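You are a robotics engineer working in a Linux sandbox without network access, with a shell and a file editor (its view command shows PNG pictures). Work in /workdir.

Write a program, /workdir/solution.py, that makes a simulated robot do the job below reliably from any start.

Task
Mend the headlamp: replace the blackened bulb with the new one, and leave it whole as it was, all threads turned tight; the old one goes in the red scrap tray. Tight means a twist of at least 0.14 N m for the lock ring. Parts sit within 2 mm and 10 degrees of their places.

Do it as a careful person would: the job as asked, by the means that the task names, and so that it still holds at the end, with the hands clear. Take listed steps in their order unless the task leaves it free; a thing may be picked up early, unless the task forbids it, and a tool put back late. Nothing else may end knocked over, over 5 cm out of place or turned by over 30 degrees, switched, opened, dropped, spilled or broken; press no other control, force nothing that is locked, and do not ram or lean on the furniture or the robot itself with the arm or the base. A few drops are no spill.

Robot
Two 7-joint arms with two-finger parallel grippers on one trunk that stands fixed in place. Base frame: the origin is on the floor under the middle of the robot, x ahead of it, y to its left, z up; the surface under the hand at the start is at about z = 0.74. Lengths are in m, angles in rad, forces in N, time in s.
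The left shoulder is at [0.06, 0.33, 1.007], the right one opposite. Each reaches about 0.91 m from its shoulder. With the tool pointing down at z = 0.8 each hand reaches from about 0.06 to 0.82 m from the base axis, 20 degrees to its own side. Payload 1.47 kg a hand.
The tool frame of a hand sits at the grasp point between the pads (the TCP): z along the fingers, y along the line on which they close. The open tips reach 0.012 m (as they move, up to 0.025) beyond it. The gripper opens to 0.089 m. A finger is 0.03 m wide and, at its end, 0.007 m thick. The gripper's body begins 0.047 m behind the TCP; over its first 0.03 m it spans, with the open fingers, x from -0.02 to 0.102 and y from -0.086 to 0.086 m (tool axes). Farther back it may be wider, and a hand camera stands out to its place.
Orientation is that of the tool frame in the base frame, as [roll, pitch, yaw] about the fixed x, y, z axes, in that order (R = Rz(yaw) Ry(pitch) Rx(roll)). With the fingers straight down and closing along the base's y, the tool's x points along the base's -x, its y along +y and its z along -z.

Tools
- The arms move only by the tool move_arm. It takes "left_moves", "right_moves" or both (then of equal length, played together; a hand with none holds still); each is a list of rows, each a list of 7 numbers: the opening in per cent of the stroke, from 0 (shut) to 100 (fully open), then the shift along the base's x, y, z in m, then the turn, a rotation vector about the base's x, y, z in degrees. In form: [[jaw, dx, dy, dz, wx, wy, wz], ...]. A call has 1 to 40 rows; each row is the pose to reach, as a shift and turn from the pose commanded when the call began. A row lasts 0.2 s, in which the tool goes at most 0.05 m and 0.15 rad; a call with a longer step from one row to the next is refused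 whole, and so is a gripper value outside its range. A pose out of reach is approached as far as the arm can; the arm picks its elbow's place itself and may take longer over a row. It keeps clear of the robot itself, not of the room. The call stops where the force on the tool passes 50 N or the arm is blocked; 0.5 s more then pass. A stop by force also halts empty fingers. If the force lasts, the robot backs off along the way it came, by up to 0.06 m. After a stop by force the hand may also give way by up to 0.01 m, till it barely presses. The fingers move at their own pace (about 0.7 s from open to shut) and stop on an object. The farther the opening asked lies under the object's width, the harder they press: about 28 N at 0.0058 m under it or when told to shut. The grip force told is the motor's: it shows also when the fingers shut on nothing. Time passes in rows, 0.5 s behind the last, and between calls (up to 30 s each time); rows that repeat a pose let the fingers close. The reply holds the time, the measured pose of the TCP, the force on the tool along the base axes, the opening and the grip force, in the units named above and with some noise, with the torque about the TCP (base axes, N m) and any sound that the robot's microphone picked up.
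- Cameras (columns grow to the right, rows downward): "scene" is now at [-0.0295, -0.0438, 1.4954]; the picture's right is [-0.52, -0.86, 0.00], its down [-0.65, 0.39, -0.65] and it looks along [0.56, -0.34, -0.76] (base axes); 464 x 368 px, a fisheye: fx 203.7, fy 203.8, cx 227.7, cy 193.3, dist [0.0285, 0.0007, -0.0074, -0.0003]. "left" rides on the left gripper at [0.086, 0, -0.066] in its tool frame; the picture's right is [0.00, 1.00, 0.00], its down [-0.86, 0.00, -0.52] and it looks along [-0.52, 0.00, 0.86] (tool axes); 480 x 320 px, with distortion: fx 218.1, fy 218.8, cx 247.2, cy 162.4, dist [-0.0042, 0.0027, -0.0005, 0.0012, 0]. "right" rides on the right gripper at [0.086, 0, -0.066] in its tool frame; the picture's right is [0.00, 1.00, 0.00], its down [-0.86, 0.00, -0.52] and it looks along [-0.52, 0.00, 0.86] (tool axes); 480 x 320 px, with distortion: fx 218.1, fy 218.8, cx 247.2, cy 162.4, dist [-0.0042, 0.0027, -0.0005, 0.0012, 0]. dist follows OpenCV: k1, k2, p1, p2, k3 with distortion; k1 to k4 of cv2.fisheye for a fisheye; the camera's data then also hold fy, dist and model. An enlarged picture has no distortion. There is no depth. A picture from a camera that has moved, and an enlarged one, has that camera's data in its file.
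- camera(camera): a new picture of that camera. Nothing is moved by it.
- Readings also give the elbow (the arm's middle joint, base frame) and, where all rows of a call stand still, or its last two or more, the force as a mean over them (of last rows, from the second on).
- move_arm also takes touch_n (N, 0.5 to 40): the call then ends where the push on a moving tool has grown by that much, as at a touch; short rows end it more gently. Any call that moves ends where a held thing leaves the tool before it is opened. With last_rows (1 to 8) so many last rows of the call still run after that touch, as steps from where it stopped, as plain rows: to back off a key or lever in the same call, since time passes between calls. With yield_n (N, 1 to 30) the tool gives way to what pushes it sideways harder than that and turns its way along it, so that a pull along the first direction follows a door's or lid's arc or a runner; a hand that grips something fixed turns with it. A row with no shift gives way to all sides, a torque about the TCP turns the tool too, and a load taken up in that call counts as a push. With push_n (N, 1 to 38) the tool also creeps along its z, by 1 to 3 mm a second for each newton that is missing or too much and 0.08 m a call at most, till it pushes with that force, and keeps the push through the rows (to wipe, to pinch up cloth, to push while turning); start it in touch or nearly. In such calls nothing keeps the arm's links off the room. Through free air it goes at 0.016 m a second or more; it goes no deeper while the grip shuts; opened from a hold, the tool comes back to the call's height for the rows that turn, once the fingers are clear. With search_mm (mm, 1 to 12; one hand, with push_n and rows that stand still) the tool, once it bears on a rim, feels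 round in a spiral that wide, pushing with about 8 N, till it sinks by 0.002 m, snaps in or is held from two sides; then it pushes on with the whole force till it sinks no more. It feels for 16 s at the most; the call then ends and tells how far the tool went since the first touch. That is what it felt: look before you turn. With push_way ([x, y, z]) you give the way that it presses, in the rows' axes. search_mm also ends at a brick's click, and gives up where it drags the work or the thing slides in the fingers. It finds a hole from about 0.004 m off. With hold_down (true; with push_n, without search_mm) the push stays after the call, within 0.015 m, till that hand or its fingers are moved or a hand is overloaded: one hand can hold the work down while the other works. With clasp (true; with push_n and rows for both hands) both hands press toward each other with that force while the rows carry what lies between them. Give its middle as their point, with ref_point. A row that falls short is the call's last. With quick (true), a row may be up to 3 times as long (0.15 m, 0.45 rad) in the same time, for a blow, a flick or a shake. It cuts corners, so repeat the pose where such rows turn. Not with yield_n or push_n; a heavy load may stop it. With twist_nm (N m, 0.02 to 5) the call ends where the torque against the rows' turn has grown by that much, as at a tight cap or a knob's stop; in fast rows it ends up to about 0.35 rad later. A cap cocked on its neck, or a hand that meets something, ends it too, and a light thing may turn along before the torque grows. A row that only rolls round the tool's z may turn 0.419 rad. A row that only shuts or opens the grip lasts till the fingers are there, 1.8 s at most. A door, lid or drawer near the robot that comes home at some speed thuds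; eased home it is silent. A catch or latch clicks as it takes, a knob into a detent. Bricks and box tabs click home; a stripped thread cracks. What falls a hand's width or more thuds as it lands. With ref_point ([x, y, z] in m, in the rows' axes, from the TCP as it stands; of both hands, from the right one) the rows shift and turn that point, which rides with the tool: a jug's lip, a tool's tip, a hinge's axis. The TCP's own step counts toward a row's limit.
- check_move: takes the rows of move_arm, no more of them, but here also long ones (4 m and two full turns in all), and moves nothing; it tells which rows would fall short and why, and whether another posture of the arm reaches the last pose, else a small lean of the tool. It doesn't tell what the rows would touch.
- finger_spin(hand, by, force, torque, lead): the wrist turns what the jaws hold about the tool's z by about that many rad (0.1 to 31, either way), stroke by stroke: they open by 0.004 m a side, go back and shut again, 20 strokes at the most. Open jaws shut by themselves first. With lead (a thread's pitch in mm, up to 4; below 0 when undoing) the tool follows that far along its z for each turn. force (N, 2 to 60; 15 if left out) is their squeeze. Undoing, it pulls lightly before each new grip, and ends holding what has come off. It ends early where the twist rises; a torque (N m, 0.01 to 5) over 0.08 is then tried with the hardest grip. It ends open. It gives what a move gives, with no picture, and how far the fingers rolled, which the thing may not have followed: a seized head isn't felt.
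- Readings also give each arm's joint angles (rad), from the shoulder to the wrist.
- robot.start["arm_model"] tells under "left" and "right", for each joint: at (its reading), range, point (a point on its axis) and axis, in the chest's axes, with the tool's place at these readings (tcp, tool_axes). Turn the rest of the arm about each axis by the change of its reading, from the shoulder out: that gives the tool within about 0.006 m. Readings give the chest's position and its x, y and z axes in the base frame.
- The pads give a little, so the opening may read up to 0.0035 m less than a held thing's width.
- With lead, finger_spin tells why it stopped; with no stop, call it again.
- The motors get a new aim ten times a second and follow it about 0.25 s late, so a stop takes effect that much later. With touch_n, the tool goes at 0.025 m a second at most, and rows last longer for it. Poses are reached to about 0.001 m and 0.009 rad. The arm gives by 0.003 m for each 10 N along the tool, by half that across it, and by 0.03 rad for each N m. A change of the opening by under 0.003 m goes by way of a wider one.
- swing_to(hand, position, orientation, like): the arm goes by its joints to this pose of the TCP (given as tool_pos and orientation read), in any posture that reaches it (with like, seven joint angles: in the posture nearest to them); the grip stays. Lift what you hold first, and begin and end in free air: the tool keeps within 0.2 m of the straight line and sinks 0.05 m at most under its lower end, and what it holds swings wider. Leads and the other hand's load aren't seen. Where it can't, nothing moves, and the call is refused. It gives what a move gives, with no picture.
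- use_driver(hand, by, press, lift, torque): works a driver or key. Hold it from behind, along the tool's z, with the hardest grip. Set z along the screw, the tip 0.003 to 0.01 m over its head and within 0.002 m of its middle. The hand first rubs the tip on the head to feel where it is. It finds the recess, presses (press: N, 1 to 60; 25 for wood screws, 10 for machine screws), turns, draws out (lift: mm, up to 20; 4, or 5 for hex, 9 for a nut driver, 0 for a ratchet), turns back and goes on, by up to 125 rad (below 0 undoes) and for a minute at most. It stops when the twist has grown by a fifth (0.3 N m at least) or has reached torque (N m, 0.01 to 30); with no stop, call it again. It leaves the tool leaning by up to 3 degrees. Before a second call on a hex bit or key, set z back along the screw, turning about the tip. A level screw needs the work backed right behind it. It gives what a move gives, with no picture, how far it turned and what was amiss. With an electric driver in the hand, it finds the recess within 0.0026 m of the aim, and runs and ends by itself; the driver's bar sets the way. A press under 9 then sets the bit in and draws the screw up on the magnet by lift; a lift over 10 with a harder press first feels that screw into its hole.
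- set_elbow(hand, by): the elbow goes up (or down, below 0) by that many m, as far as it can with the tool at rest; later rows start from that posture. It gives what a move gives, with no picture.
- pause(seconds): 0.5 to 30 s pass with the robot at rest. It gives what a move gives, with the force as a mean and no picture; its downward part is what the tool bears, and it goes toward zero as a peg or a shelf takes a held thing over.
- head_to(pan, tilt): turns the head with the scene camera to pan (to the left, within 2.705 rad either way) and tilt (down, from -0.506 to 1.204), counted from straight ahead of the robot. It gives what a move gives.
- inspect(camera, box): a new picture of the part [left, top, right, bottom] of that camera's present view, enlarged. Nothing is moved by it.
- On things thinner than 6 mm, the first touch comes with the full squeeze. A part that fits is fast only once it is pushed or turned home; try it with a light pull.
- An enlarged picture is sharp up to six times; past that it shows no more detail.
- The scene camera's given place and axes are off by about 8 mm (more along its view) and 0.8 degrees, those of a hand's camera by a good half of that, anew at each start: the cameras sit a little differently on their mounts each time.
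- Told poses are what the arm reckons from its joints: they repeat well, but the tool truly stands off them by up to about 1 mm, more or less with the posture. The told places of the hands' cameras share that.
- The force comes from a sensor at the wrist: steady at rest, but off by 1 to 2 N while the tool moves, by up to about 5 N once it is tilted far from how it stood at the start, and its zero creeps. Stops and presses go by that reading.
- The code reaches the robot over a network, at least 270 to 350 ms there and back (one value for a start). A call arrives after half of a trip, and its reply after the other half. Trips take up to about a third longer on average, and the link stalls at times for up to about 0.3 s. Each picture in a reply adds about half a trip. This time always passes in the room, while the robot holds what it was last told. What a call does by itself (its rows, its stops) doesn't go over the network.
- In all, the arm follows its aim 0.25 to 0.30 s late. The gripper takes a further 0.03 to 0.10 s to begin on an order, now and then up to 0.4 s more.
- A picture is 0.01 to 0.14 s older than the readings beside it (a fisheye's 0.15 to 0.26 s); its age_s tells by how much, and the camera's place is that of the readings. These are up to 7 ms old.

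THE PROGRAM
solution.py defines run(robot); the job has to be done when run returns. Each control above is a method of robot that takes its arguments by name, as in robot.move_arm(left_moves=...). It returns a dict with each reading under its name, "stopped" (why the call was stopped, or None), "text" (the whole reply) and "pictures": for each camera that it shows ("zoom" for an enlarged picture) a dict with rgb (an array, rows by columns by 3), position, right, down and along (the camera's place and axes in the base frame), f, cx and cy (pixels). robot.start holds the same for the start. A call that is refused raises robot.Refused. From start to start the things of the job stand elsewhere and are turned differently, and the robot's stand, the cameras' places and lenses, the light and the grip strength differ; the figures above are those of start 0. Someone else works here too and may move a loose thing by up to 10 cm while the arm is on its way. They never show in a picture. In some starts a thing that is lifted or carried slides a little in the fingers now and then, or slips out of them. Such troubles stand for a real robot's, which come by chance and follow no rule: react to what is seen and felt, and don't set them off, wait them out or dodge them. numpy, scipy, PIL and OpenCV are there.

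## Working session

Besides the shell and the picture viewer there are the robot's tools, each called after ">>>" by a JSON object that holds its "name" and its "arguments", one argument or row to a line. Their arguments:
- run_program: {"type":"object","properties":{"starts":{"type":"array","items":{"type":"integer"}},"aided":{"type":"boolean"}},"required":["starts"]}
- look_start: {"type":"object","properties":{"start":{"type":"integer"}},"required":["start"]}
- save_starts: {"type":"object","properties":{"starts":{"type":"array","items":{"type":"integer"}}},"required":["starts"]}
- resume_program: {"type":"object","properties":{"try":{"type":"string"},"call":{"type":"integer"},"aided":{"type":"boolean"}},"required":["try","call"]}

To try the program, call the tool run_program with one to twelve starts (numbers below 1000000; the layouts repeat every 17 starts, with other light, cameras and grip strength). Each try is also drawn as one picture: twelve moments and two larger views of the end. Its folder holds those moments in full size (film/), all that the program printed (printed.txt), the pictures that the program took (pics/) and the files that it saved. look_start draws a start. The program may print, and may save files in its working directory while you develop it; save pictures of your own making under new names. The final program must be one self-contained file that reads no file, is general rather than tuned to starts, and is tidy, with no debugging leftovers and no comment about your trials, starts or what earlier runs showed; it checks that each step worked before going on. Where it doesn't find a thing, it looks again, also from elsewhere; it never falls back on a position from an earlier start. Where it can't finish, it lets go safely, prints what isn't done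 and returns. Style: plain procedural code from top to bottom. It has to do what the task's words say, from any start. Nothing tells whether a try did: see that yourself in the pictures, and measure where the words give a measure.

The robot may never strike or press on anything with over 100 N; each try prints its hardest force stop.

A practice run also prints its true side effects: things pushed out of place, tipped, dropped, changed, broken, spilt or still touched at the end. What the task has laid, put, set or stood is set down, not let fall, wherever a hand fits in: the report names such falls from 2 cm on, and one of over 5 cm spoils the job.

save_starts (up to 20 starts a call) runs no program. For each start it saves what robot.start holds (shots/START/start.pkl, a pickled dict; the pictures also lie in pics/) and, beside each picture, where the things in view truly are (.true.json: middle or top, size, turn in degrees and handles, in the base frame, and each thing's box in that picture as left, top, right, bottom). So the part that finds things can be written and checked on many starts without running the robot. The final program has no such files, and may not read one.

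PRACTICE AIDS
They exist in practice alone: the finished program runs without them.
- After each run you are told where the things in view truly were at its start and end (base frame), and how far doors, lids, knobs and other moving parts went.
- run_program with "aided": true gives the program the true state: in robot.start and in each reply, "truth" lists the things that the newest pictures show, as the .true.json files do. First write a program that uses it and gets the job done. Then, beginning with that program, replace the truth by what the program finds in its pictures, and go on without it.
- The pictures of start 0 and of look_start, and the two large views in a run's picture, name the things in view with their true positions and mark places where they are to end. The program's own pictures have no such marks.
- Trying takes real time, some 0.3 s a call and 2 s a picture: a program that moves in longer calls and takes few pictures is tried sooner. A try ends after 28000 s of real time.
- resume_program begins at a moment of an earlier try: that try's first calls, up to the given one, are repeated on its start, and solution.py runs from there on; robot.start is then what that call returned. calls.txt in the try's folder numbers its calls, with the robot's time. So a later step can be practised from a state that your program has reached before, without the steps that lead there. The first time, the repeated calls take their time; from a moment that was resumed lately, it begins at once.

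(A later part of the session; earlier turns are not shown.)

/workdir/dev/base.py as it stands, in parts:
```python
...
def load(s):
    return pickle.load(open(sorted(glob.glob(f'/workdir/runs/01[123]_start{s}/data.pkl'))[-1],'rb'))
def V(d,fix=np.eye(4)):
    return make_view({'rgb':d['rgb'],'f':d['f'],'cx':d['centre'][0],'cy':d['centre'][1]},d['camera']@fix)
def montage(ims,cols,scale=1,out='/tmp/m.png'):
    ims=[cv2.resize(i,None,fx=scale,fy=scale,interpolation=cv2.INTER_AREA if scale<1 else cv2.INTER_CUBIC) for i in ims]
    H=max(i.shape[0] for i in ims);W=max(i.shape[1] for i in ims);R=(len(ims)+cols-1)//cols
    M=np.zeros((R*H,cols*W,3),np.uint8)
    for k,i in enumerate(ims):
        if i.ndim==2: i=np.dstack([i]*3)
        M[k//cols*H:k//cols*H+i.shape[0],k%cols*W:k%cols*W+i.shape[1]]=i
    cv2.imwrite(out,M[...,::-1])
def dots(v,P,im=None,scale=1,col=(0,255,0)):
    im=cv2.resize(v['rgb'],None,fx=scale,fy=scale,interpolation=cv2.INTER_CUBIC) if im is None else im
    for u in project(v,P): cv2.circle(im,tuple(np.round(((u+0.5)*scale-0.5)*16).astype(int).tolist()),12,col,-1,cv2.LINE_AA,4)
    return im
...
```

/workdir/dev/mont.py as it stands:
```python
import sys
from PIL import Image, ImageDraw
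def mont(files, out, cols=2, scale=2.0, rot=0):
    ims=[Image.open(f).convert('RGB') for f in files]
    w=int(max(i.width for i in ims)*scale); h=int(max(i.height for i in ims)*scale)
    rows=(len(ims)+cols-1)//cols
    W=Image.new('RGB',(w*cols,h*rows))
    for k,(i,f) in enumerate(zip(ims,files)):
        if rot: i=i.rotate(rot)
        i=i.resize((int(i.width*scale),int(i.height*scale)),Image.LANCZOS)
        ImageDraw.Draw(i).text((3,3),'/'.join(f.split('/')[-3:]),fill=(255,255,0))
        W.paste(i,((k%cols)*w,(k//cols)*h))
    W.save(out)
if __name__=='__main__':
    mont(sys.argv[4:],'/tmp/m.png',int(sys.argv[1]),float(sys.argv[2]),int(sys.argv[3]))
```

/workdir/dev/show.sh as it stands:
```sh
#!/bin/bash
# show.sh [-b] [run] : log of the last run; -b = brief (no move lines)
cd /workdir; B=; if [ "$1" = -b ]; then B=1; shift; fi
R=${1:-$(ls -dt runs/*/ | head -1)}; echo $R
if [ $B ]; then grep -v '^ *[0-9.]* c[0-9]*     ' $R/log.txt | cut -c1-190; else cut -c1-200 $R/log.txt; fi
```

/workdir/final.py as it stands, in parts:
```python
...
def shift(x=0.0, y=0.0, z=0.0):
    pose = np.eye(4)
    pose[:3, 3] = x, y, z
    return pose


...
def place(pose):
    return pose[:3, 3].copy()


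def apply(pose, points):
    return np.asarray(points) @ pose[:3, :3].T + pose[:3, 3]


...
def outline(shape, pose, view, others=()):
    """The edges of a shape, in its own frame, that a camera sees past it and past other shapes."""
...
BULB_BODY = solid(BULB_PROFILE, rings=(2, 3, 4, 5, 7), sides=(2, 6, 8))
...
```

```bash
cd /workdir && ls runs/021_start0 | head -80; cat runs/021_start0/log.txt | head -80
```

```text
calls.txt
end.pkl
film
film.png
fit_025_boot.jpg
fit_025_boot.pkl
fit_043_body.pkl
fit_043_bulb.jpg
fit_043_bulb.pkl
fit_064_body.pkl
fit_064_bulb.jpg
fit_064_bulb.pkl
fit_075_body.pkl
fit_075_bulb.jpg
fit_075_bulb.pkl
fit_085_body.pkl
fit_085_bulb.jpg
fit_085_bulb.pkl
fit_098_body.pkl
fit_098_bulb.jpg
fit_098_bulb.pkl
fit_105_body.pkl
fit_105_bulb.jpg
fit_105_bulb.pkl
fit_118_body.pkl
fit_118_bulb.jpg
fit_118_bulb.pkl
fit_128_body.pkl
fit_128_bulb.jpg
fit_128_bulb.pkl
fit_141_body.pkl
fit_141_bulb.jpg
fit_141_bulb.pkl
fit_156_body.pkl
fit_156_bulb.jpg
fit_156_bulb.pkl
fit_171_body.pkl
fit_171_bulb.jpg
fit_171_bulb.pkl
fit_182_body.pkl
fit_182_bulb.jpg
fit_182_bulb.pkl
fit_193_body.pkl
fit_193_bulb.jpg
fit_193_bulb.pkl
fit_205_body.pkl
fit_205_bulb.jpg
fit_205_bulb.pkl
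log.txt
pics
printed.txt
snap_006.pkl
snap_025.pkl
solution.py
   4.2 c1     l 17  [ 399.8  500.1 1029.5] tilt 0.2@66 yaw 71.4 q3 -22 q7 -128 roll 45 st 407 w 88.8 F [-0.3  0.  -0.3] Mz 0.000   
   7.9 c2     r 13  [ 399.8 -500.6 1029.9] tilt 0.2@-60 yaw -71.6 q3 -52 q7 -110 roll 45 st 407 w 88.8 F [-0.4  0.   0.3] Mz 0.010   
   9.8 c3     r 0 {'hand': 'right', 'by': 0.2} [ 399.7 -499.9 1029.8] tilt 0.3@-65 yaw -71.5 q3 -22 q7 -128 roll 45 st 407 w 88.8 F [0.  0.1 0. ] Mz -0.010   
   9.8 c6 > work_on boot
   9.8 c6 > find boot
   9.8 c12 > examine boot True
  19.1 c13     r 11  [ 400.3 -250.4  970.1] tilt 0.2@87 yaw -32.0 q3 -5 q7 -133 roll 45 st 345 w 88.8 F [-0.2 -0.3  0.1] Mz 0.000   
  19.1 c15 > finger_offset
  19.1 c15   cal [ 2.2 -3.   1.5] 0.48
  24.5 c16     r 14  [652.7 -24.8 972.3] tilt 0.2@-114 yaw -24.0 q3 2 q7 -128 roll 51 st 627 w 88.8 F [-0.1 -0.1  0.4] Mz 0.000   
  30.0 c19     r 17  [657.5 -29.4 974.6] tilt 2.8@-154 yaw -119.6 q3 -12 q7 -37 roll 146 st 618 w 88.8 F [-0.2  0.   0.1] Mz -0.010   
  35.3 c22     r 16  [682.1 -64.3 962.7] tilt 3.0@-158 yaw 144.7 q3 -28 q7 50 roll 238 st 620 w 88.8 F [ 0.2 -0.1  0.1] Mz -0.020   
  36.9 c23     r 0 {'hand': 'right', 'by': 0.2} [682.  -63.9 962.9] tilt 2.9@-159 yaw 144.9 q3 -15 q7 54 roll 238 st 621 w 88.8 F [-0.1  0.3  0. ] Mz 0.000   
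  36.9 c25 LOCATE boot 1 3 [659.6 -50.  832.3] tilt 0.3@32 yaw -0.0 sup 0.67  0.1s
  36.9 c25 > work_on new bulb
  36.9 c25 > find new bulb
  43.8 c26     r 23  [ 399.5 -500.2 1029.7] tilt 0.2@-133 yaw -71.7 q3 -33 q7 -123 roll 45 st 406 w 88.8 F [ 0.1 -0.1 -0.1] Mz 0.010   
  45.3 c27     r 0 {'hand': 'right', 'by': 0.2} [ 399.8 -499.9 1029.9] tilt 0.2@-133 yaw -71.8 q3 -23 q7 -127 roll 45 st 406 w 88.8 F [ 0.  -0.3  0. ] Mz 0.000   
  45.3 c33 > examine new bulb True
  54.1 c34     r 21  [568.2   8.8 891.9] tilt 0.5@135 yaw -17.8 q3 6 q7 -126 roll 51 st 550 w 88.8 F [-0.1  0.  -0.3] Mz 0.000   
  59.5 c37     r 16  [610.7  31.9 926.7] tilt 0.0@-25 yaw -114.6 q3 -9 q7 -35 roll 148 st 606 w 88.8 F [ 0.2 -0.1 -0.3] Mz -0.010   
  64.8 c40     r 16  [601.7 -19.3 899.3] tilt 0.1@135 yaw 151.6 q3 -27 q7 49 roll 238 st 566 w 88.8 F [0.1 0.  0.1] Mz 0.000   
  66.3 c41     r 0 {'hand': 'right', 'by': 0.2} [600.8 -20.  899. ] tilt 0.1@135 yaw 151.6 q3 -14 q7 53 roll 238 st 565 w 88.8 F [0.  0.1 0.1] Mz 0.000   
  66.3 c43 LOCATE body 1 3 [573.3  -8.9 755.9] tilt 2.3@139 yaw -0.0 sup 0.08  0.2s
  66.3 c43 LOCATE bulb 60 3 [572.  -11.  752.1] tilt 1.1@96 yaw -7.5 sup 0.20  6.6s
  66.3 c43 LOCATE body 286 3 [599.7 -24.3 769.7] tilt 80.6@159 yaw 2.7 sup 0.32  12.5s
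  66.3 c43 LOCATE bulb 60 3 [598.6 -22.4 769.9] tilt 81.1@162 yaw 33.2 sup 0.12  4.4s
  66.3 c43 > examine new bulb True
  91.3 c44     r 22  [ 400.7 -500.2 1029.8] tilt 0.1@147 yaw -71.5 q3 -40 q7 -120 roll 45 st 406 w 88.8 F [-0.1 -0.3 -0.2] Mz 0.000   
  92.7 c45     r 0 {'hand': 'right', 'by': 0.2} [ 400.8 -500.1 1029.6] tilt 0.1@97 yaw -71.6 q3 -32 q7 -123 roll 45 st 407 w 88.8 F [-0.1 -0.1  0.1] Mz 0.000   
  94.2 c46     r 0 {'hand': 'right', 'by': 0.2} [ 400.  -500.1 1030.1] tilt 0.1@97 yaw -71.5 q3 -16 q7 -130 roll 45 st 407 w 88.8 F [ 0.  -0.3  0. ] Mz 0.000   
  97.3 c47     l 11  [399.5 249.2 970.6] tilt 0.3@-98 yaw 32.0 q3 -5 q7 -133 roll 45 st 345 w 88.8 F [-0.1  0.3  0. ] Mz 0.000   
  97.3 c49 > finger_offset
  97.3 c49   cal [ 7.4 -4.8 -6.7] 0.44
 103.3 c50     l 17  [776.5  18.3 922.8] tilt 23.8@161 yaw 30.1 q3 0 q7 -125 roll 54 st 622 w 88.8 F [-0.6  0.2  0.3] Mz -0.010   
 103.3 c52 > examine new bulb True
 110.1 c53     l 23  [ 399.3  500.2 1029.6] tilt 0.3@-179 yaw 71.5 q3 -20 q7 -129 roll 45 st 405 w 88.8 F [-0.3  0.   0.5] Mz 0.000   
 115.5 c54     r 22  [780.4 -56.5 907.9] tilt 26.8@-162 yaw -32.6 q3 3 q7 -123 roll 53 st 598 w 88.8 F [-0.2 -0.2  0. ] Mz 0.020   
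 118.6 c57     r 3  [764.8 -62.  927.9] tilt 26.8@-162 yaw -32.6 q3 3 q7 -123 roll 53 st 585 w 88.8 F [ 0.1 -0.2 -0.2] Mz 0.030   
 123.1 c58     r 18  [766.1  11.9 946.6] tilt 48.1@-157 yaw -121.7 q3 -13 q7 -47 roll 148 st 552 w 88.8 F [ 0.1 -0.4  0.1] Mz 0.070   
 124.6 c59     r 3  [768.6  13.7 946.8] tilt 48.1@-158 yaw -122.4 q3 -15 q7 -45 roll 148 st 555 w 88.8 F [-0.1 -0.3  0.1] Mz 0.040   
 130.6 c62     r 18  [ 821.5 -158.2  899.8] tilt 47.8@-165 yaw 134.2 q3 -19 q7 12 roll 238 st 547 w 88.8 F [ 0.  -0.3 -0.7] Mz 0.070   
 130.6 c64 LOCATE body 1 3 [871.5  -2.2 799. ] tilt 8.8@88 yaw -0.1 sup 0.01  0.2s
 130.6 c64 LOCATE bulb 60 3 [871.   -7.1 799.7] tilt 8.9@94 yaw 92.6 sup 0.07  7.0s
 130.6 c64 LOCATE body 293 3 [870.3 -18.3 826.6] tilt 99.5@98 yaw 1.8 sup 0.10  14.4s
 130.6 c64 LOCATE bulb 60 3 [868.5 -18.2 827.7] tilt 102.8@97 yaw -22.5 sup 0.09  6.3s
 130.6 c64 > examine new bulb True
 162.2 c65     r 11  [ 580.5 -174.9  892.7] tilt 0.3@121 yaw 138.8 q3 -48 q7 43 roll 238 st 485 w 88.8 F [-0.1  0.1 -0.2] Mz 0.010   
 163.7 c66     r 0 {'hand': 'right', 'by': 0.2} [ 580.8 -174.6  892.5] tilt 0.3@146 yaw 138.8 q3 -39 q7 47 roll 238 st 485 w 88.8 F [ 0.  -0.1 -0.2] Mz 0.000   
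 165.2 c67     r 0 {'hand': 'right', 'by': 0.2} [ 580.8 -174.6  892.4] tilt 0.3@121 yaw 138.8 q3 -23 q7 52 roll 238 st 486 w 88.8 F [ 0.  -0.3 -0.1] Mz 0.000   
 170.7 c70     r 17  [539.2 -85.8 992. ] tilt 0.2@179 yaw -119.8 q3 -7 q7 -34 roll 147 st 516 w 88.8 F [-0.1 -0.2 -0.2] Mz 0.000   
 176.1 c73     r 16  [ 504.9 -101.1  992.2] tilt 0.3@148 yaw -25.0 q3 0 q7 -128 roll 52 st 483 w 88.8 F [ 0.  -0.2 -0.4] Mz 0.010   
 176.1 c75 LOCATE body 1 3 [526.8 -24.8 865.6] tilt 1.0@-40 yaw -0.0 sup 0.04  0.2s
 176.1 c75 LOCATE bulb 60 3 [528.2 -23.4 864.4] tilt 1.3@-60 yaw 137.0 sup 0.07  5.5s
 176.1 c75 LOCATE body 293 3 [535.5 -22.1 853.8] tilt 28.1@-164 yaw 0.3 sup 0.12  11.8s
 176.1 c75 LOCATE bulb 60 3 [535.  -21.7 854.1] tilt 31.1@-166 yaw 150.8 sup 0.09  5.4s
 176.1 c75 > examine new bulb True
 204.3 c76     r 16  [ 400.3 -500.5 1030. ] tilt 0.0@-161 yaw -71.2 q3 -25 q7 -127 roll 45 st 407 w 88.8 F [ 0.  -0.4  0.1] Mz 0.010   
 209.2 c77     l 19  [533.6  45.9 901.3] tilt 0.3@4 yaw 21.4 q3 8 q7 -126 roll 52 st 498 w 88.8 F [-0.2  0.2 -0.1] Mz 0.000   
 214.6 c80     l 16  [622.4 -71.3 922.4] tilt 3.1@155 yaw 112.5 q3 -5 q7 -33 roll 148 st 622 w 88.8 F [-0.4  0.4 -0.2] Mz -0.010   
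 219.9 c83     l 16  [593.1   9.  909.1] tilt 6.3@146 yaw -153.6 q3 -23 q7 49 roll 237 st 538 w 88.8 F [-0.2  0.3  0.1] Mz 0.000   
 219.9 c85 LOCATE body 1 3 [575.9  -7.7 757.4] tilt 1.5@4 yaw -0.0 sup 0.11  0.3s
 219.9 c85 LOCATE bulb 60 3 [573.7  -6.3 753.7] tilt 2.7@19 yaw -23.1 sup 0.15  6.6s
 219.9 c85 LOCATE body 273 3 [597.  -15.4 759.9] tilt 69.9@165 yaw -5.7 sup 0.24  12.7s
 219.9 c85 LOCATE bulb 60 3 [598.2 -16.5 759.2] tilt 71.8@162 yaw -7.6 sup 0.19  5.0s
 219.9 c85 > examine new bulb True
 248.8 c86     l 23  [ 400.1  499.3 1030.1] tilt 0.2@79 yaw 71.4 q3 -50 q7 -112 roll 45 st 407 w 88.8 F [-0.4  0.  -0.1] Mz 0.000   
 250.3 c87     l 0 {'hand': 'left', 'by': 0.2} [ 400.   499.1 1029.7] tilt 0.2@79 yaw 71.4 q3 -30 q7 -125 roll 45 st 407 w 88.8 F [-0.4  0.5 -0.1] Mz 0.000   
 251.9 c88     l 0 {'hand': 'left', 'by': 0.2} [ 399.9  499.4 1029.7] tilt 0.2@79 yaw 71.4 q3 -11 q7 -132 roll 45 st 407 w 88.8 F [-0.4  1.   0. ] Mz 0.000   
 256.9 c89     r 20  [ 746.7 -150.8  888.7] tilt 5.8@-167 yaw -36.8 q3 -7 q7 -131 roll 51 st 621 w 88.8 F [ 0.1 -0.3 -0.2] Mz 0.000   
 263.2 c92     r 21  [793.7 -67.8 915.8] tilt 44.7@-163 yaw -127.9 q3 -18 q7 -54 roll 148 st 552 w 88.8 F [-0.1 -0.5  0. ] Mz 0.070   
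 268.5 c95     r 16  [ 808.7 -147.8  907.2] tilt 44.8@-163 yaw 137.0 q3 -27 q7 12 roll 237 st 543 w 88.8 F [-0.1 -0.4  0. ] Mz 0.070   
 270.4 c96     r 0 {'hand': 'right', 'by': 0.2} [ 808.5 -147.4  907.3] tilt 44.9@-163 yaw 137.1 q3 -2 q7 39 roll 237 st 543 w 88.8 F [ 0.1 -0.2  0.1] Mz 0.050   
 270.4 c98 LOCATE body 1 3 [858.1 -90.4 778.1] tilt 4.6@7 yaw 0.0 sup 0.11  0.2s
 270.4 c98 LOCATE bulb 60 3 [860.5 -92.7 776. ] tilt 4.2@-4 yaw -42.4 sup 0.12  6.3s
 270.4 c98 LOCATE body 293 3 [859.  -64.  809.8] tilt 170.7@-45 yaw 13.5 sup 0.26  16.2s
 270.4 c98 LOCATE bulb 60 3 [856.5 -63.6 809.7] tilt 170.7@-35 yaw 179.2 sup 0.17  10.0s
 270.4 c98 > examine new bulb True
 302.5 c99     r 31  [ 400.  -500.3 1029.7] tilt 0.1@-33 yaw -71.9 q3 -10 q7 -132 roll 45 st 407 w 88.8 F [ 0.  -0.4 -0.2] Mz 0.010   
 308.0 c100     l 22  [737.4  49.4 896.8] tilt 9.2@161 yaw 29.6 q3 9 q7 -124 roll 52 st 631 w 88.8 F [-0.4  0.4 -0.1] Mz -0.010   
```

```bash
cd /workdir && python3 - <<'E'
import sys; sys.path.insert(0,'dev')
from base import *
ims=[]
for f in ['043','085']:
    D=pickle.load(open(f'runs/021_start0/fit_{f}_body.pkl','rb'))
    for d in D['views']:
        v=V(d); print(v['rgb'].shape)
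        im=dots(v,apply(D['pose'],outline(BULB_BODY,D['pose'],v)[:,:3]))
        im=dots(v,place(D['guesses'][0]@shift(z=0.021))[None],im,col=(255,0,0))
        ims.append(im)
montage(ims,3,1)
E
```

```text
(320, 480, 3)
(320, 480, 3)
(320, 480, 3)
(320, 480, 3)
(320, 480, 3)
(320, 480, 3)
```

View /tmp/m.png

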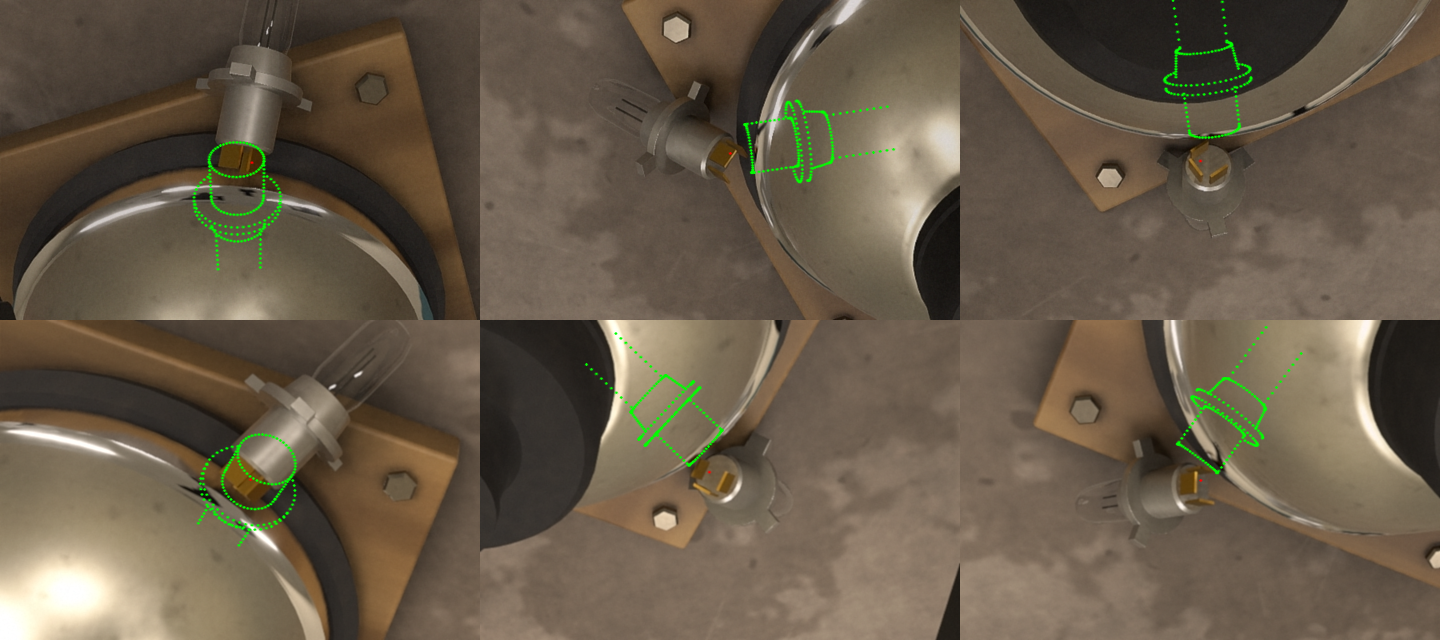

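```bash
cd /workdir && cut -c1-230 runs/023_start14/log.txt | head -60; echo; grep -n -B3 -A3 'pop' runs/021_start14/log.txt | cut -c1-230; echo; grep -n -A32 'work_on boot' runs/021_start9/log.txt | tail -5 | cut -c1-200; tail -45 runs/021_start9/log.txt | cut -c1-230
```

```text
 589.7 c0 [('new bulb', [0.657, -0.05, 0.842], -91.0, 0), ('lock ring', [0.66, -0.05, 0.85], 146.0, 0)]
 591.9 c1     r 4  [660.4 -50.4 865.6] tilt 0.4@125 yaw 130.0 q3 -18 q7 68 roll 255 st 595 w 54.9 F [ 0.  -1.1  0.5] Mz 0.170   
 593.2 c2     r 0 {'seconds': 0.5} [660.4 -50.4 865.6] tilt 0.4@125 yaw 130.0 q3 -18 q7 68 roll 255 st 595 w 54.9 F [-0.3 -0.9  0.6] Mz 0.150   
 593.2 c2 (["right joints allow a turn about the tool's z of: [2.094, -4.538]"], ['stopped', 'text', "right joints allow a turn about the tool's z of", 'truth', 'pictures']) [] [('new bulb', [0.657, -0.05, 0.842], -91.0, 0), ('loc
 595.4 c3     r 4  [660.4 -50.4 865.6] tilt 0.4@132 yaw 127.1 q3 -19 q7 71 roll 258 st 595 w 54.9 F [-0.1 -0.6  0.4] Mz 0.190   
 596.7 c4     r 0 {'seconds': 0.5} [660.4 -50.4 865.6] tilt 0.4@132 yaw 127.1 q3 -19 q7 71 roll 258 st 595 w 54.9 F [-0.3 -0.8  0.2] Mz 0.200   
 596.7 c4 (["right joints allow a turn about the tool's z of: [1.92, -4.712]"], ['stopped', 'text', "right joints allow a turn about the tool's z of", 'truth', 'pictures']) [] [('new bulb', [0.657, -0.05, 0.842], -91.0, 0), ('lock
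 598.9 c5     r 4  [660.4 -50.4 865.5] tilt 0.4@119 yaw 124.1 q3 -19 q7 74 roll 261 st 596 w 54.9 F [-0.5 -0.7  0.6] Mz 0.220   
 600.3 c6     r 0 {'seconds': 0.5} [660.4 -50.4 865.5] tilt 0.4@119 yaw 124.1 q3 -19 q7 74 roll 261 st 596 w 54.9 F [-0.3 -0.7  0.6] Mz 0.210   
 600.3 c6 (["right joints allow a turn about the tool's z of: [1.92, -4.712]"], ['stopped', 'text', "right joints allow a turn about the tool's z of", 'truth', 'pictures']) [] [('new bulb', [0.657, -0.05, 0.842], -91.0, 0), ('lock
 602.5 c7     r 4  [660.4 -50.4 865.5] tilt 0.4@118 yaw 121.2 q3 -20 q7 76 roll 264 st 596 w 54.9 F [-0.5 -1.   0.5] Mz 0.240   
 603.8 c8     r 0 {'seconds': 0.5} [660.4 -50.4 865.5] tilt 0.4@118 yaw 121.2 q3 -20 q7 76 roll 264 st 596 w 54.9 F [-0.2 -0.7  0.6] Mz 0.230   
 603.8 c8 (["right joints allow a turn about the tool's z of: [1.92, -4.712]"], ['stopped', 'text', "right joints allow a turn about the tool's z of", 'truth', 'pictures']) [] [('new bulb', [0.657, -0.05, 0.842], -91.0, 0), ('lock
 606.1 c9     r 4  [660.4 -50.4 865.5] tilt 0.4@123 yaw 118.3 q3 -20 q7 79 roll 267 st 595 w 54.9 F [-0.4 -1.5  0.4] Mz 0.240   
 607.4 c10     r 0 {'seconds': 0.5} [660.4 -50.4 865.5] tilt 0.4@123 yaw 118.3 q3 -20 q7 79 roll 267 st 595 w 54.9 F [-0.3 -1.   0.7] Mz 0.190   
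 607.4 c10 ["right joints allow a turn about the tool's z of: [1.92, -4.887]"] [] [('new bulb', [0.657, -0.05, 0.842], -91.0, 0), ('lock ring', [0.66, -0.05, 0.85], 132.0, 0)] [ 0.1 -0.1  0.2]
 609.6 c11     r 4  [660.4 -50.4 865.5] tilt 0.4@120 yaw 115.2 q3 -21 q7 82 roll 270 st 596 w 54.9 F [-0.4 -0.7  0.2] Mz 0.260   
 611.0 c12     r 0 {'seconds': 0.5} [660.4 -50.4 865.5] tilt 0.5@119 yaw 115.2 q3 -21 q7 82 roll 270 st 596 w 54.9 F [-0.4 -0.9  0.1] Mz 0.270   
 611.0 c12 ["right joints allow a turn about the tool's z of: [1.745, -4.887]"] [] [('new bulb', [0.657, -0.05, 0.842], -91.0, 0), ('lock ring', [0.66, -0.05, 0.85], 129.0, 0)] [ 0.1 -0.1  0.3]
 613.2 c13     r 4  [660.2 -50.1 865.5] tilt 0.5@109 yaw 112.8 q3 -21 q7 84 roll 272 st 596 w 54.9 F [-0.4 -0.8  0.5] Mz 0.630   
 614.5 c14     r 0 {'seconds': 0.5} [660.2 -50.1 865.5] tilt 0.5@109 yaw 112.7 q3 -21 q7 85 roll 272 st 596 w 54.9 F [ 0.2 -0.7  0.4] Mz 0.590   
 614.5 c14 ["right joints allow a turn about the tool's z of: [1.745, -4.887]"] [] [('new bulb', [0.657, -0.05, 0.842], -91.0, 0), ('lock ring', [0.66, -0.05, 0.849], 128.0, 0)] [ 0.1 -0.1  0.6]
 616.7 c15     r 4  [660.2 -50.3 865.5] tilt 0.6@119 yaw 109.6 q3 -22 q7 87 roll 275 st 595 w 54.9 F [-0.7 -1.5  0.7] Mz 0.470   
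 618.1 c16     r 0 {'seconds': 0.5} [660.2 -50.3 865.5] tilt 0.6@119 yaw 109.5 q3 -22 q7 87 roll 275 st 595 w 54.9 F [-0.7 -1.6  0.5] Mz 0.460   
 618.1 c16 ["right joints allow a turn about the tool's z of: [1.745, -5.061]"] [] [('new bulb', [0.657, -0.05, 0.842], -91.0, 0), ('lock ring', [0.66, -0.05, 0.849], 128.0, 0)] [ 0.1 -0.   0.5]
 620.3 c17     r 4  [660.1 -49.9 865.5] tilt 0.5@117 yaw 106.9 q3 -22 q7 90 roll 278 st 596 w 54.9 F [0.8 1.  0.5] Mz 0.660   
 621.6 c18     r 0 {'seconds': 0.5} [660.1 -49.9 865.5] tilt 0.5@103 yaw 106.9 q3 -22 q7 90 roll 278 st 596 w 54.9 F [0.5 1.5 0.5] Mz 0.640   
 621.6 c18 ["right joints allow a turn about the tool's z of: [1.571, -5.061]"] [] [('new bulb', [0.657, -0.05, 0.842], -91.0, 0), ('lock ring', [0.66, -0.05, 0.85], 128.0, 0)] [ 0.1 -0.1  0.6]
 621.6 c18 END tray [ 658.4 -316.4  744. ] tilt 0.0@0 yaw 89.8
 621.6 c18 END boot [459.9 -39.6 739.3] tilt 0.2@64 yaw 0.0
 621.6 c18 END lamp [659.9 -50.1 853.5] tilt 0.0@0 yaw -179.7
 621.6 c18 END socket [659.9 -50.1 853.5] tilt 0.0@0 yaw -179.7
 621.6 c18 END new bulb [659.6 -50.2 853.3] tilt 0.2@74 yaw 178.7
 621.6 c18 END ring [ 510.6 -189.5  755.1] tilt 0.1@-116 yaw -19.9
 621.6 c18 END old bulb [ 655.6 -320.7  764.6] tilt 70.7@-102 yaw 145.7

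44-  97.2 c58     r 3  [660.  -49.6 893.1] tilt 0.4@24 yaw -119.9 q3 16 q7 -29 roll 145 st 603 w 45.9 F [-0.1 -0.1  0.2] Mz 0.000   
45-  98.8 c59     r 2  [660.1 -49.8 893.1] tilt 0.4@24 yaw -120.2 q3 16 q7 -29 roll 145 st 603 w 29.5 F [0.  0.2 0.1] Mz 0.010   
46-  98.8 c59 > lift right 30
47: 101.5 c60     r 9 {'touch_n': 30} [660.4 -49.6 905.4] tilt 0.4@24 yaw -120.2 q3 16 q7 -29 roll 145 st 606 w 29.5 F [ 0.1 -0.1  0. ] Mz -0.010  heard: pop 
48- 103.6 c61     r 6  [659.8 -49.4 951.3] tilt 0.4@24 yaw -120.2 q3 16 q7 -30 roll 145 st 618 w 29.5 F [0.1 0.  0. ] Mz 0.000   
49- 105.2 c62     r 3  [652.2 -53.7 950.9] tilt 0.4@24 yaw -120.2 q3 16 q7 -30 roll 145 st 610 w 29.5 F [ 0.2 -0.1 -0.2] Mz 0.000   
50- 108.1 c63     r 10  [434.6 -58.7 899.1] tilt 0.2@49 yaw -120.2 q3 22 q7 -23 roll 156 st 412 w 29.5 F [0.1 0.  0.1] Mz 0.000   

450- 943.5 c351   text 
451- 945.4 c352     l 5  [660.   49.6 893.5] tilt 0.5@173 yaw 120.3 q3 6 q7 -32 roll 145 st 599 w 29.6 F [-7.7  3.6 12.8] Mz 0.030   
452- 949.3 c353     l 15 {'touch_n': 2} [659.9  49.6 893.6] tilt 0.5@159 yaw 120.4 q3 6 q7 -32 roll 145 st 599 w 29.6 F [-3.   1.7  4.9] Mz 0.040   
453- 949.3 c353 > press left 25
454- 951.2 c354     l 5 {'push_n': 25, 'push_way': [0, 0, -1]} [659.9  49.6 893.5] tilt 0.9@149 yaw 120.4 q3 6 q7 -32 roll 145 st 597 w 29.6 F [-14.4   7.6  24.4] Mz 0.030   
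 923.6 c342     l 6  [460.4  49.5 858.4] tilt 0.2@-120 yaw 120.4 q3 12 q7 -22 roll 155 st 425 w 29.6 F [-0.3  0.1 -0.3] Mz 0.030   
 925.9 c343     l 6  [407.2  86.8 938.2] tilt 0.2@-179 yaw 120.4 q3 12 q7 -26 roll 155 st 390 w 29.6 F [-0.2  0.4 -0.2] Mz 0.030   
 929.1 c344     l 11  [646.3  56.4 951.4] tilt 0.6@-172 yaw 120.4 q3 6 q7 -33 roll 145 st 600 w 29.6 F [-0.4  0.1 -0.3] Mz 0.030   
 930.6 c345     l 3  [659.7  49.  951. ] tilt 0.1@-150 yaw 120.3 q3 6 q7 -33 roll 145 st 616 w 29.6 F [-0.2  0.  -0.2] Mz 0.030   
 930.6 c345 > measure_in_hand left
 930.6 c346 LOCATE boot 1 1 [659.4  49.2 890.5] tilt 0.2@3 yaw -0.0 sup 0.65 moved [ 0.1  0.2 -0. ] [-0.1 -0.1  0. ] 0.1s
 930.6 c346   in hand [  0.3   0.3 -60.5] tilt 0.3@-109 yaw -120.3
 930.6 c346 > lower left 4
 932.7 c347     l 3  [660.4  48.9 948.5] tilt 0.5@-175 yaw 120.3 q3 6 q7 -33 roll 145 st 614 w 29.6 F [-0.5  0.   0.4] Mz 0.030   
 935.6 c348     l 9 {'touch_n': 6} [660.7  49.7 908.8] tilt 0.1@-76 yaw 120.3 q3 6 q7 -33 roll 145 st 606 w 29.6 F [-0.1  0.  -0.3] Mz 0.030   
 937.1 c349     l 3  [660.2  48.7 908.3] tilt 0.5@-169 yaw 120.3 q3 6 q7 -32 roll 145 st 603 w 29.6 F [-0.2  0.2 -0.4] Mz 0.030   
 941.6 c350     l 22 {'touch_n': 4} [659.9  49.6 893.6] tilt 0.5@-163 yaw 120.4 q3 6 q7 -32 roll 145 st 600 w 29.6 F [ 0.3  0.1 -0.7] Mz 0.030 stopped in row 18 (left hand): the force on the tool changed by as much as was asked; t
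 941.6 c350   over 0.0
 941.6 c350 > press left 15
 943.5 c351     l 5 {'push_n': 15, 'push_way': [0, 0, -1]} [659.9  49.6 893.5] tilt 0.6@-180 yaw 120.4 q3 6 q7 -32 roll 145 st 599 w 29.6 F [-8.   4.2 15.4] Mz 0.030   
 943.5 c351   text 
 945.4 c352     l 5  [660.   49.6 893.5] tilt 0.5@173 yaw 120.3 q3 6 q7 -32 roll 145 st 599 w 29.6 F [-7.7  3.6 12.8] Mz 0.030   
 949.3 c353     l 15 {'touch_n': 2} [659.9  49.6 893.6] tilt 0.5@159 yaw 120.4 q3 6 q7 -32 roll 145 st 599 w 29.6 F [-3.   1.7  4.9] Mz 0.040   
 949.3 c353 > press left 25
 951.2 c354     l 5 {'push_n': 25, 'push_way': [0, 0, -1]} [659.9  49.6 893.5] tilt 0.9@149 yaw 120.4 q3 6 q7 -32 roll 145 st 597 w 29.6 F [-14.4   7.6  24.4] Mz 0.030   
 951.2 c354   text 
 953.1 c355     l 5  [660.   49.6 893.5] tilt 0.9@149 yaw 120.4 q3 6 q7 -32 roll 145 st 597 w 29.6 F [-13.6   7.1  23. ] Mz 0.040   
 955.1 c356     l 15 {'touch_n': 2} [660.   49.5 893.5] tilt 0.7@161 yaw 120.4 q3 6 q7 -32 roll 145 st 598 w 29.6 F [-1.9  1.1 -0.3] Mz 0.070 stopped in row 6 (left hand): the force on the tool changed by as much as was asked; the
 955.1 c356 > press left 8
 957.1 c357     l 5 {'push_n': 8, 'push_way': [0, 0, -1]} [660.   49.5 893.5] tilt 0.7@161 yaw 120.4 q3 6 q7 -32 roll 145 st 598 w 29.6 F [-5.1  2.5  7.6] Mz 0.060   
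 957.1 c357   text 
 957.1 c357 > release left
 959.1 c358     l 2  [659.9  49.5 893.5] tilt 0.8@155 yaw 120.4 q3 6 q7 -32 roll 145 st 598 w 46.4 F [-0.3  0.1 -0.1] Mz 0.020   
 961.4 c359     l 7  [658.8  49.8 927. ] tilt 0.3@-150 yaw 120.4 q3 6 q7 -32 roll 145 st 608 w 46.4 F [0.  0.  0.2] Mz 0.020   
 961.4 c359 > find boot
 961.4 c359 > examine boot False
 965.5 c360     l 16  [672.5  67.7 971.4] tilt 0.2@-173 yaw -145.1 q3 -9 q7 55 roll 238 st 626 w 46.4 F [-0.1  0.1  0.3] Mz 0.030   
 967.6 c362     l 3  [657.5  74.3 991.5] tilt 0.2@-173 yaw -145.1 q3 -10 q7 55 roll 238 st 618 w 46.4 F [-0.5  0.1  0.4] Mz 0.030   
 971.8 c363     l 16  [658.6  44.7 992.1] tilt 3.0@154 yaw 119.9 q3 6 q7 -33 roll 145 st 618 w 46.4 F [-0.4  0.4  0.1] Mz 0.030   
 973.3 c364     l 3  [671.2  39.4 972.4] tilt 3.0@154 yaw 120.0 q3 6 q7 -33 roll 145 st 624 w 46.4 F [-0.1  0.3  0.2] Mz 0.030   
 978.2 c366     l 17  [645.7  33.2 972.4] tilt 0.3@139 yaw 25.0 q3 23 q7 -121 roll 52 st 617 w 46.4 F [-0.2  0.2  0.2] Mz 0.030   
 978.2 c367 LOCATE boot 1 3 [659.9  49.7 832.8] tilt 0.1@-60 yaw 0.0 sup 0.67  0.2s
 984.0 c368     l 20  [ 399.7  500.2 1029.7] tilt 0.2@10 yaw 71.2 q3 -4 q7 -134 roll 45 st 407 w 46.4 F [-0.5  0.   0.4] Mz 0.030   
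 984.0 c368 END tray [ 657.8 -217.3  744. ] tilt 0.0@0 yaw 89.9
 984.0 c368 END boot [659.9  49.7 832.8] tilt 0.1@-60 yaw 0.1
 984.0 c368 END lamp [660.1  49.6 854.4] tilt 0.0@0 yaw -179.0
 984.0 c368 END socket [660.1  49.6 854.4] tilt 0.0@0 yaw -179.0
 984.0 c368 END new bulb [659.5  49.6 853.9] tilt 0.2@2 yaw 178.9
 984.0 c368 END ring [659.8  49.7 857.9] tilt 0.5@-77 yaw 95.1
 984.0 c368 END old bulb [ 659.7 -219.2  763.7] tilt 70.5@103 yaw -145.1
```

```bash
cd /workdir && dev/show.sh -b runs/021_start3 | tail -60; ls runs/021_start3/pics | tail -50 | tr '\n' ' '
```

```text
 432.8 c183   in hand [ -0.6   0.  -27.4] tilt 0.3@41 yaw 109.8
 432.8 c184 LOCATE socket 1 1 [660.5  51.  853.4] tilt 0.0@-64 yaw -179.9 sup 0.57 moved [ 0.7  0.6 -0.2] [0.  0.  0.8] 0.1s
 432.8 c184 > lower left 5
 444.3 c188   over 3.9
 445.4 c189 > press left 8
 462.9 c190   text time: 462.9
 462.9 c190 > release left
 466.9 c192 > find new bulb
 466.9 c192 > examine new bulb False
 480.5 c199 LOCATE body 1 3 [660.3  50.8 854.2] tilt 0.3@-52 yaw 0.0 sup 0.56  0.2s
 480.5 c199 LOCATE bulb 60 3 [659.9  50.7 853. ] tilt 0.2@-83 yaw -178.9 sup 0.57  5.8s
 480.5 c199 > work_on ring
 480.5 c199 > plan ring
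 480.5 c199   plan left tool [570.4 230.2 763.1] tilt 0.1@6 yaw 139.7 slant 0 goal [659.9  50.4 856.8] tilt 0.0@0 yaw -0.7 0.4s
 480.5 c199 > grasp left ring
 492.8 c202 LOCATE ring 1 1 [573.4 234.8 754.5] tilt 0.0@-27 yaw 9.7 sup 0.06 moved [3.  4.6 0. ] [ 0.  -0.1 -0. ] 0.1s
 492.8 c202 !! grasp the ring is no longer where it was
 492.8 c202 > recover left
 496.7 c204 > find ring
 496.7 c204 > examine ring False
 513.3 c213 LOCATE ring 1 3 [581.9 224.3 774.8] tilt 20.4@88 yaw -0.0 sup 0.02  0.4s
 513.3 c213 LOCATE ring 293 3 [589.2 237.1 733.5] tilt 110.0@86 yaw -0.8 sup 0.05  13.3s
 513.3 c213 > examine ring True
 538.6 c224 LOCATE ring 1 3 [654.5 238.  838.5] tilt 6.4@-64 yaw -0.0 sup 0.04  0.2s
 538.6 c224 LOCATE ring 293 3 [681.9 242.9 829.8] tilt 107.3@-0 yaw -0.2 sup 0.21  13.4s
 557.4 c233 > examine ring True
 579.7 c245 LOCATE ring 1 3 [638.  46. 807.] tilt 0.0@0 yaw 0.0 sup 0.00  0.2s
 579.7 c245 LOCATE ring 293 3 [639.   46.  806.9] tilt 12.0@0 yaw 0.0 sup 0.00  7.7s
 579.7 c245 > examine ring True
 609.9 c258 LOCATE ring 1 3 [709.4  78.4 794.4] tilt 8.8@44 yaw -0.0 sup 0.42  0.2s
 609.9 c258 LOCATE ring 293 3 [713.8  69.1 792.5] tilt 25.3@34 yaw 0.6 sup 0.55  8.3s
 609.9 c258 > plan ring
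 609.9 c258 !! plan there is no way to take hold of the ring
 609.9 c258 > recover left
 622.3 c260 > plan ring
 622.3 c260 !! plan there is no way to take hold of the ring
 622.3 c260 > recover left
 625.6 c262 > plan ring
 625.6 c262 !! plan there is no way to take hold of the ring
 625.6 c262 > recover left
 628.0 c264 > plan ring
 628.0 c264 !! plan there is no way to take hold of the ring
 628.0 c264 > recover left
 630.3 c266 > plan ring
 630.3 c266 !! plan there is no way to take hold of the ring
 630.3 c266 > recover left
 632.6 c268 > plan ring
 632.6 c268 !! plan there is no way to take hold of the ring
 632.6 c268 > recover left
 635.0 c270 > plan ring
 635.0 c270 !! plan there is no way to take hold of the ring
 635.0 c270 !! work_on too many setbacks with the ring
 635.0 c270 > recover left
 644.7 c275 END tray [ 657.5 -215.5  744. ] tilt 0.0@0 yaw 89.9
 644.7 c275 END boot [460.4  59.9 739.2] tilt 0.2@-65 yaw -10.0
 644.7 c275 END lamp [659.9  50.4 853.6] tilt 0.0@0 yaw 179.3
 644.7 c275 END socket [659.9  50.4 853.6] tilt 0.0@0 yaw 179.3
 644.7 c275 END new bulb [659.9  50.7 853. ] tilt 0.2@-83 yaw -178.9
 644.7 c275 END ring [713.8  69.1 792.5] tilt 25.3@34 yaw 9.7
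 644.7 c275 END old bulb [ 662.1 -218.7  765.1] tilt 70.6@102 yaw -146.0
253_zoom.json 253_zoom.png 254_zoom.json 254_zoom.png 256_zoom.json 256_zoom.png 258_zoom.json 258_zoom.png 259_zoom.json 259_zoom.png 264_zoom.json 264_zoom.png 265_zoom.json 265_zoom.png 270_zoom.json 270_zoom.png 271_zoom.json 271_zoom.png 272_zoom.json 272_zoom.png 273_zoom.json 273_zoom.png 274_zoom.json 274_zoom.png 275_zoom.json 275_zoom.png 279_zoom.json 279_zoom.png 280_zoom.json 280_zoom.png 282_zoom.json 282_zoom.png 283_zoom.json 283_zoom.png 286_zoom.json 286_zoom.png 287_zoom.json 287_zoom.png 290_zoom.json 290_zoom.png 291_zoom.json 291_zoom.png 295_zoom.json 295_zoom.png 296_zoom.json 296_zoom.png 300_zoom.json 300_zoom.png 301_zoom.json 301_zoom.png 
```

```bash
cd /workdir && R=runs/021_start3/pics; python3 dev/mont.py 3 1 0 $R/270_zoom.png $R/271_zoom.png $R/272_zoom.png $R/273_zoom.png $R/274_zoom.png $R/275_zoom.png $R/253_zoom.png $R/256_zoom.png $R/259_zoom.png
```

```text
(no output)
```

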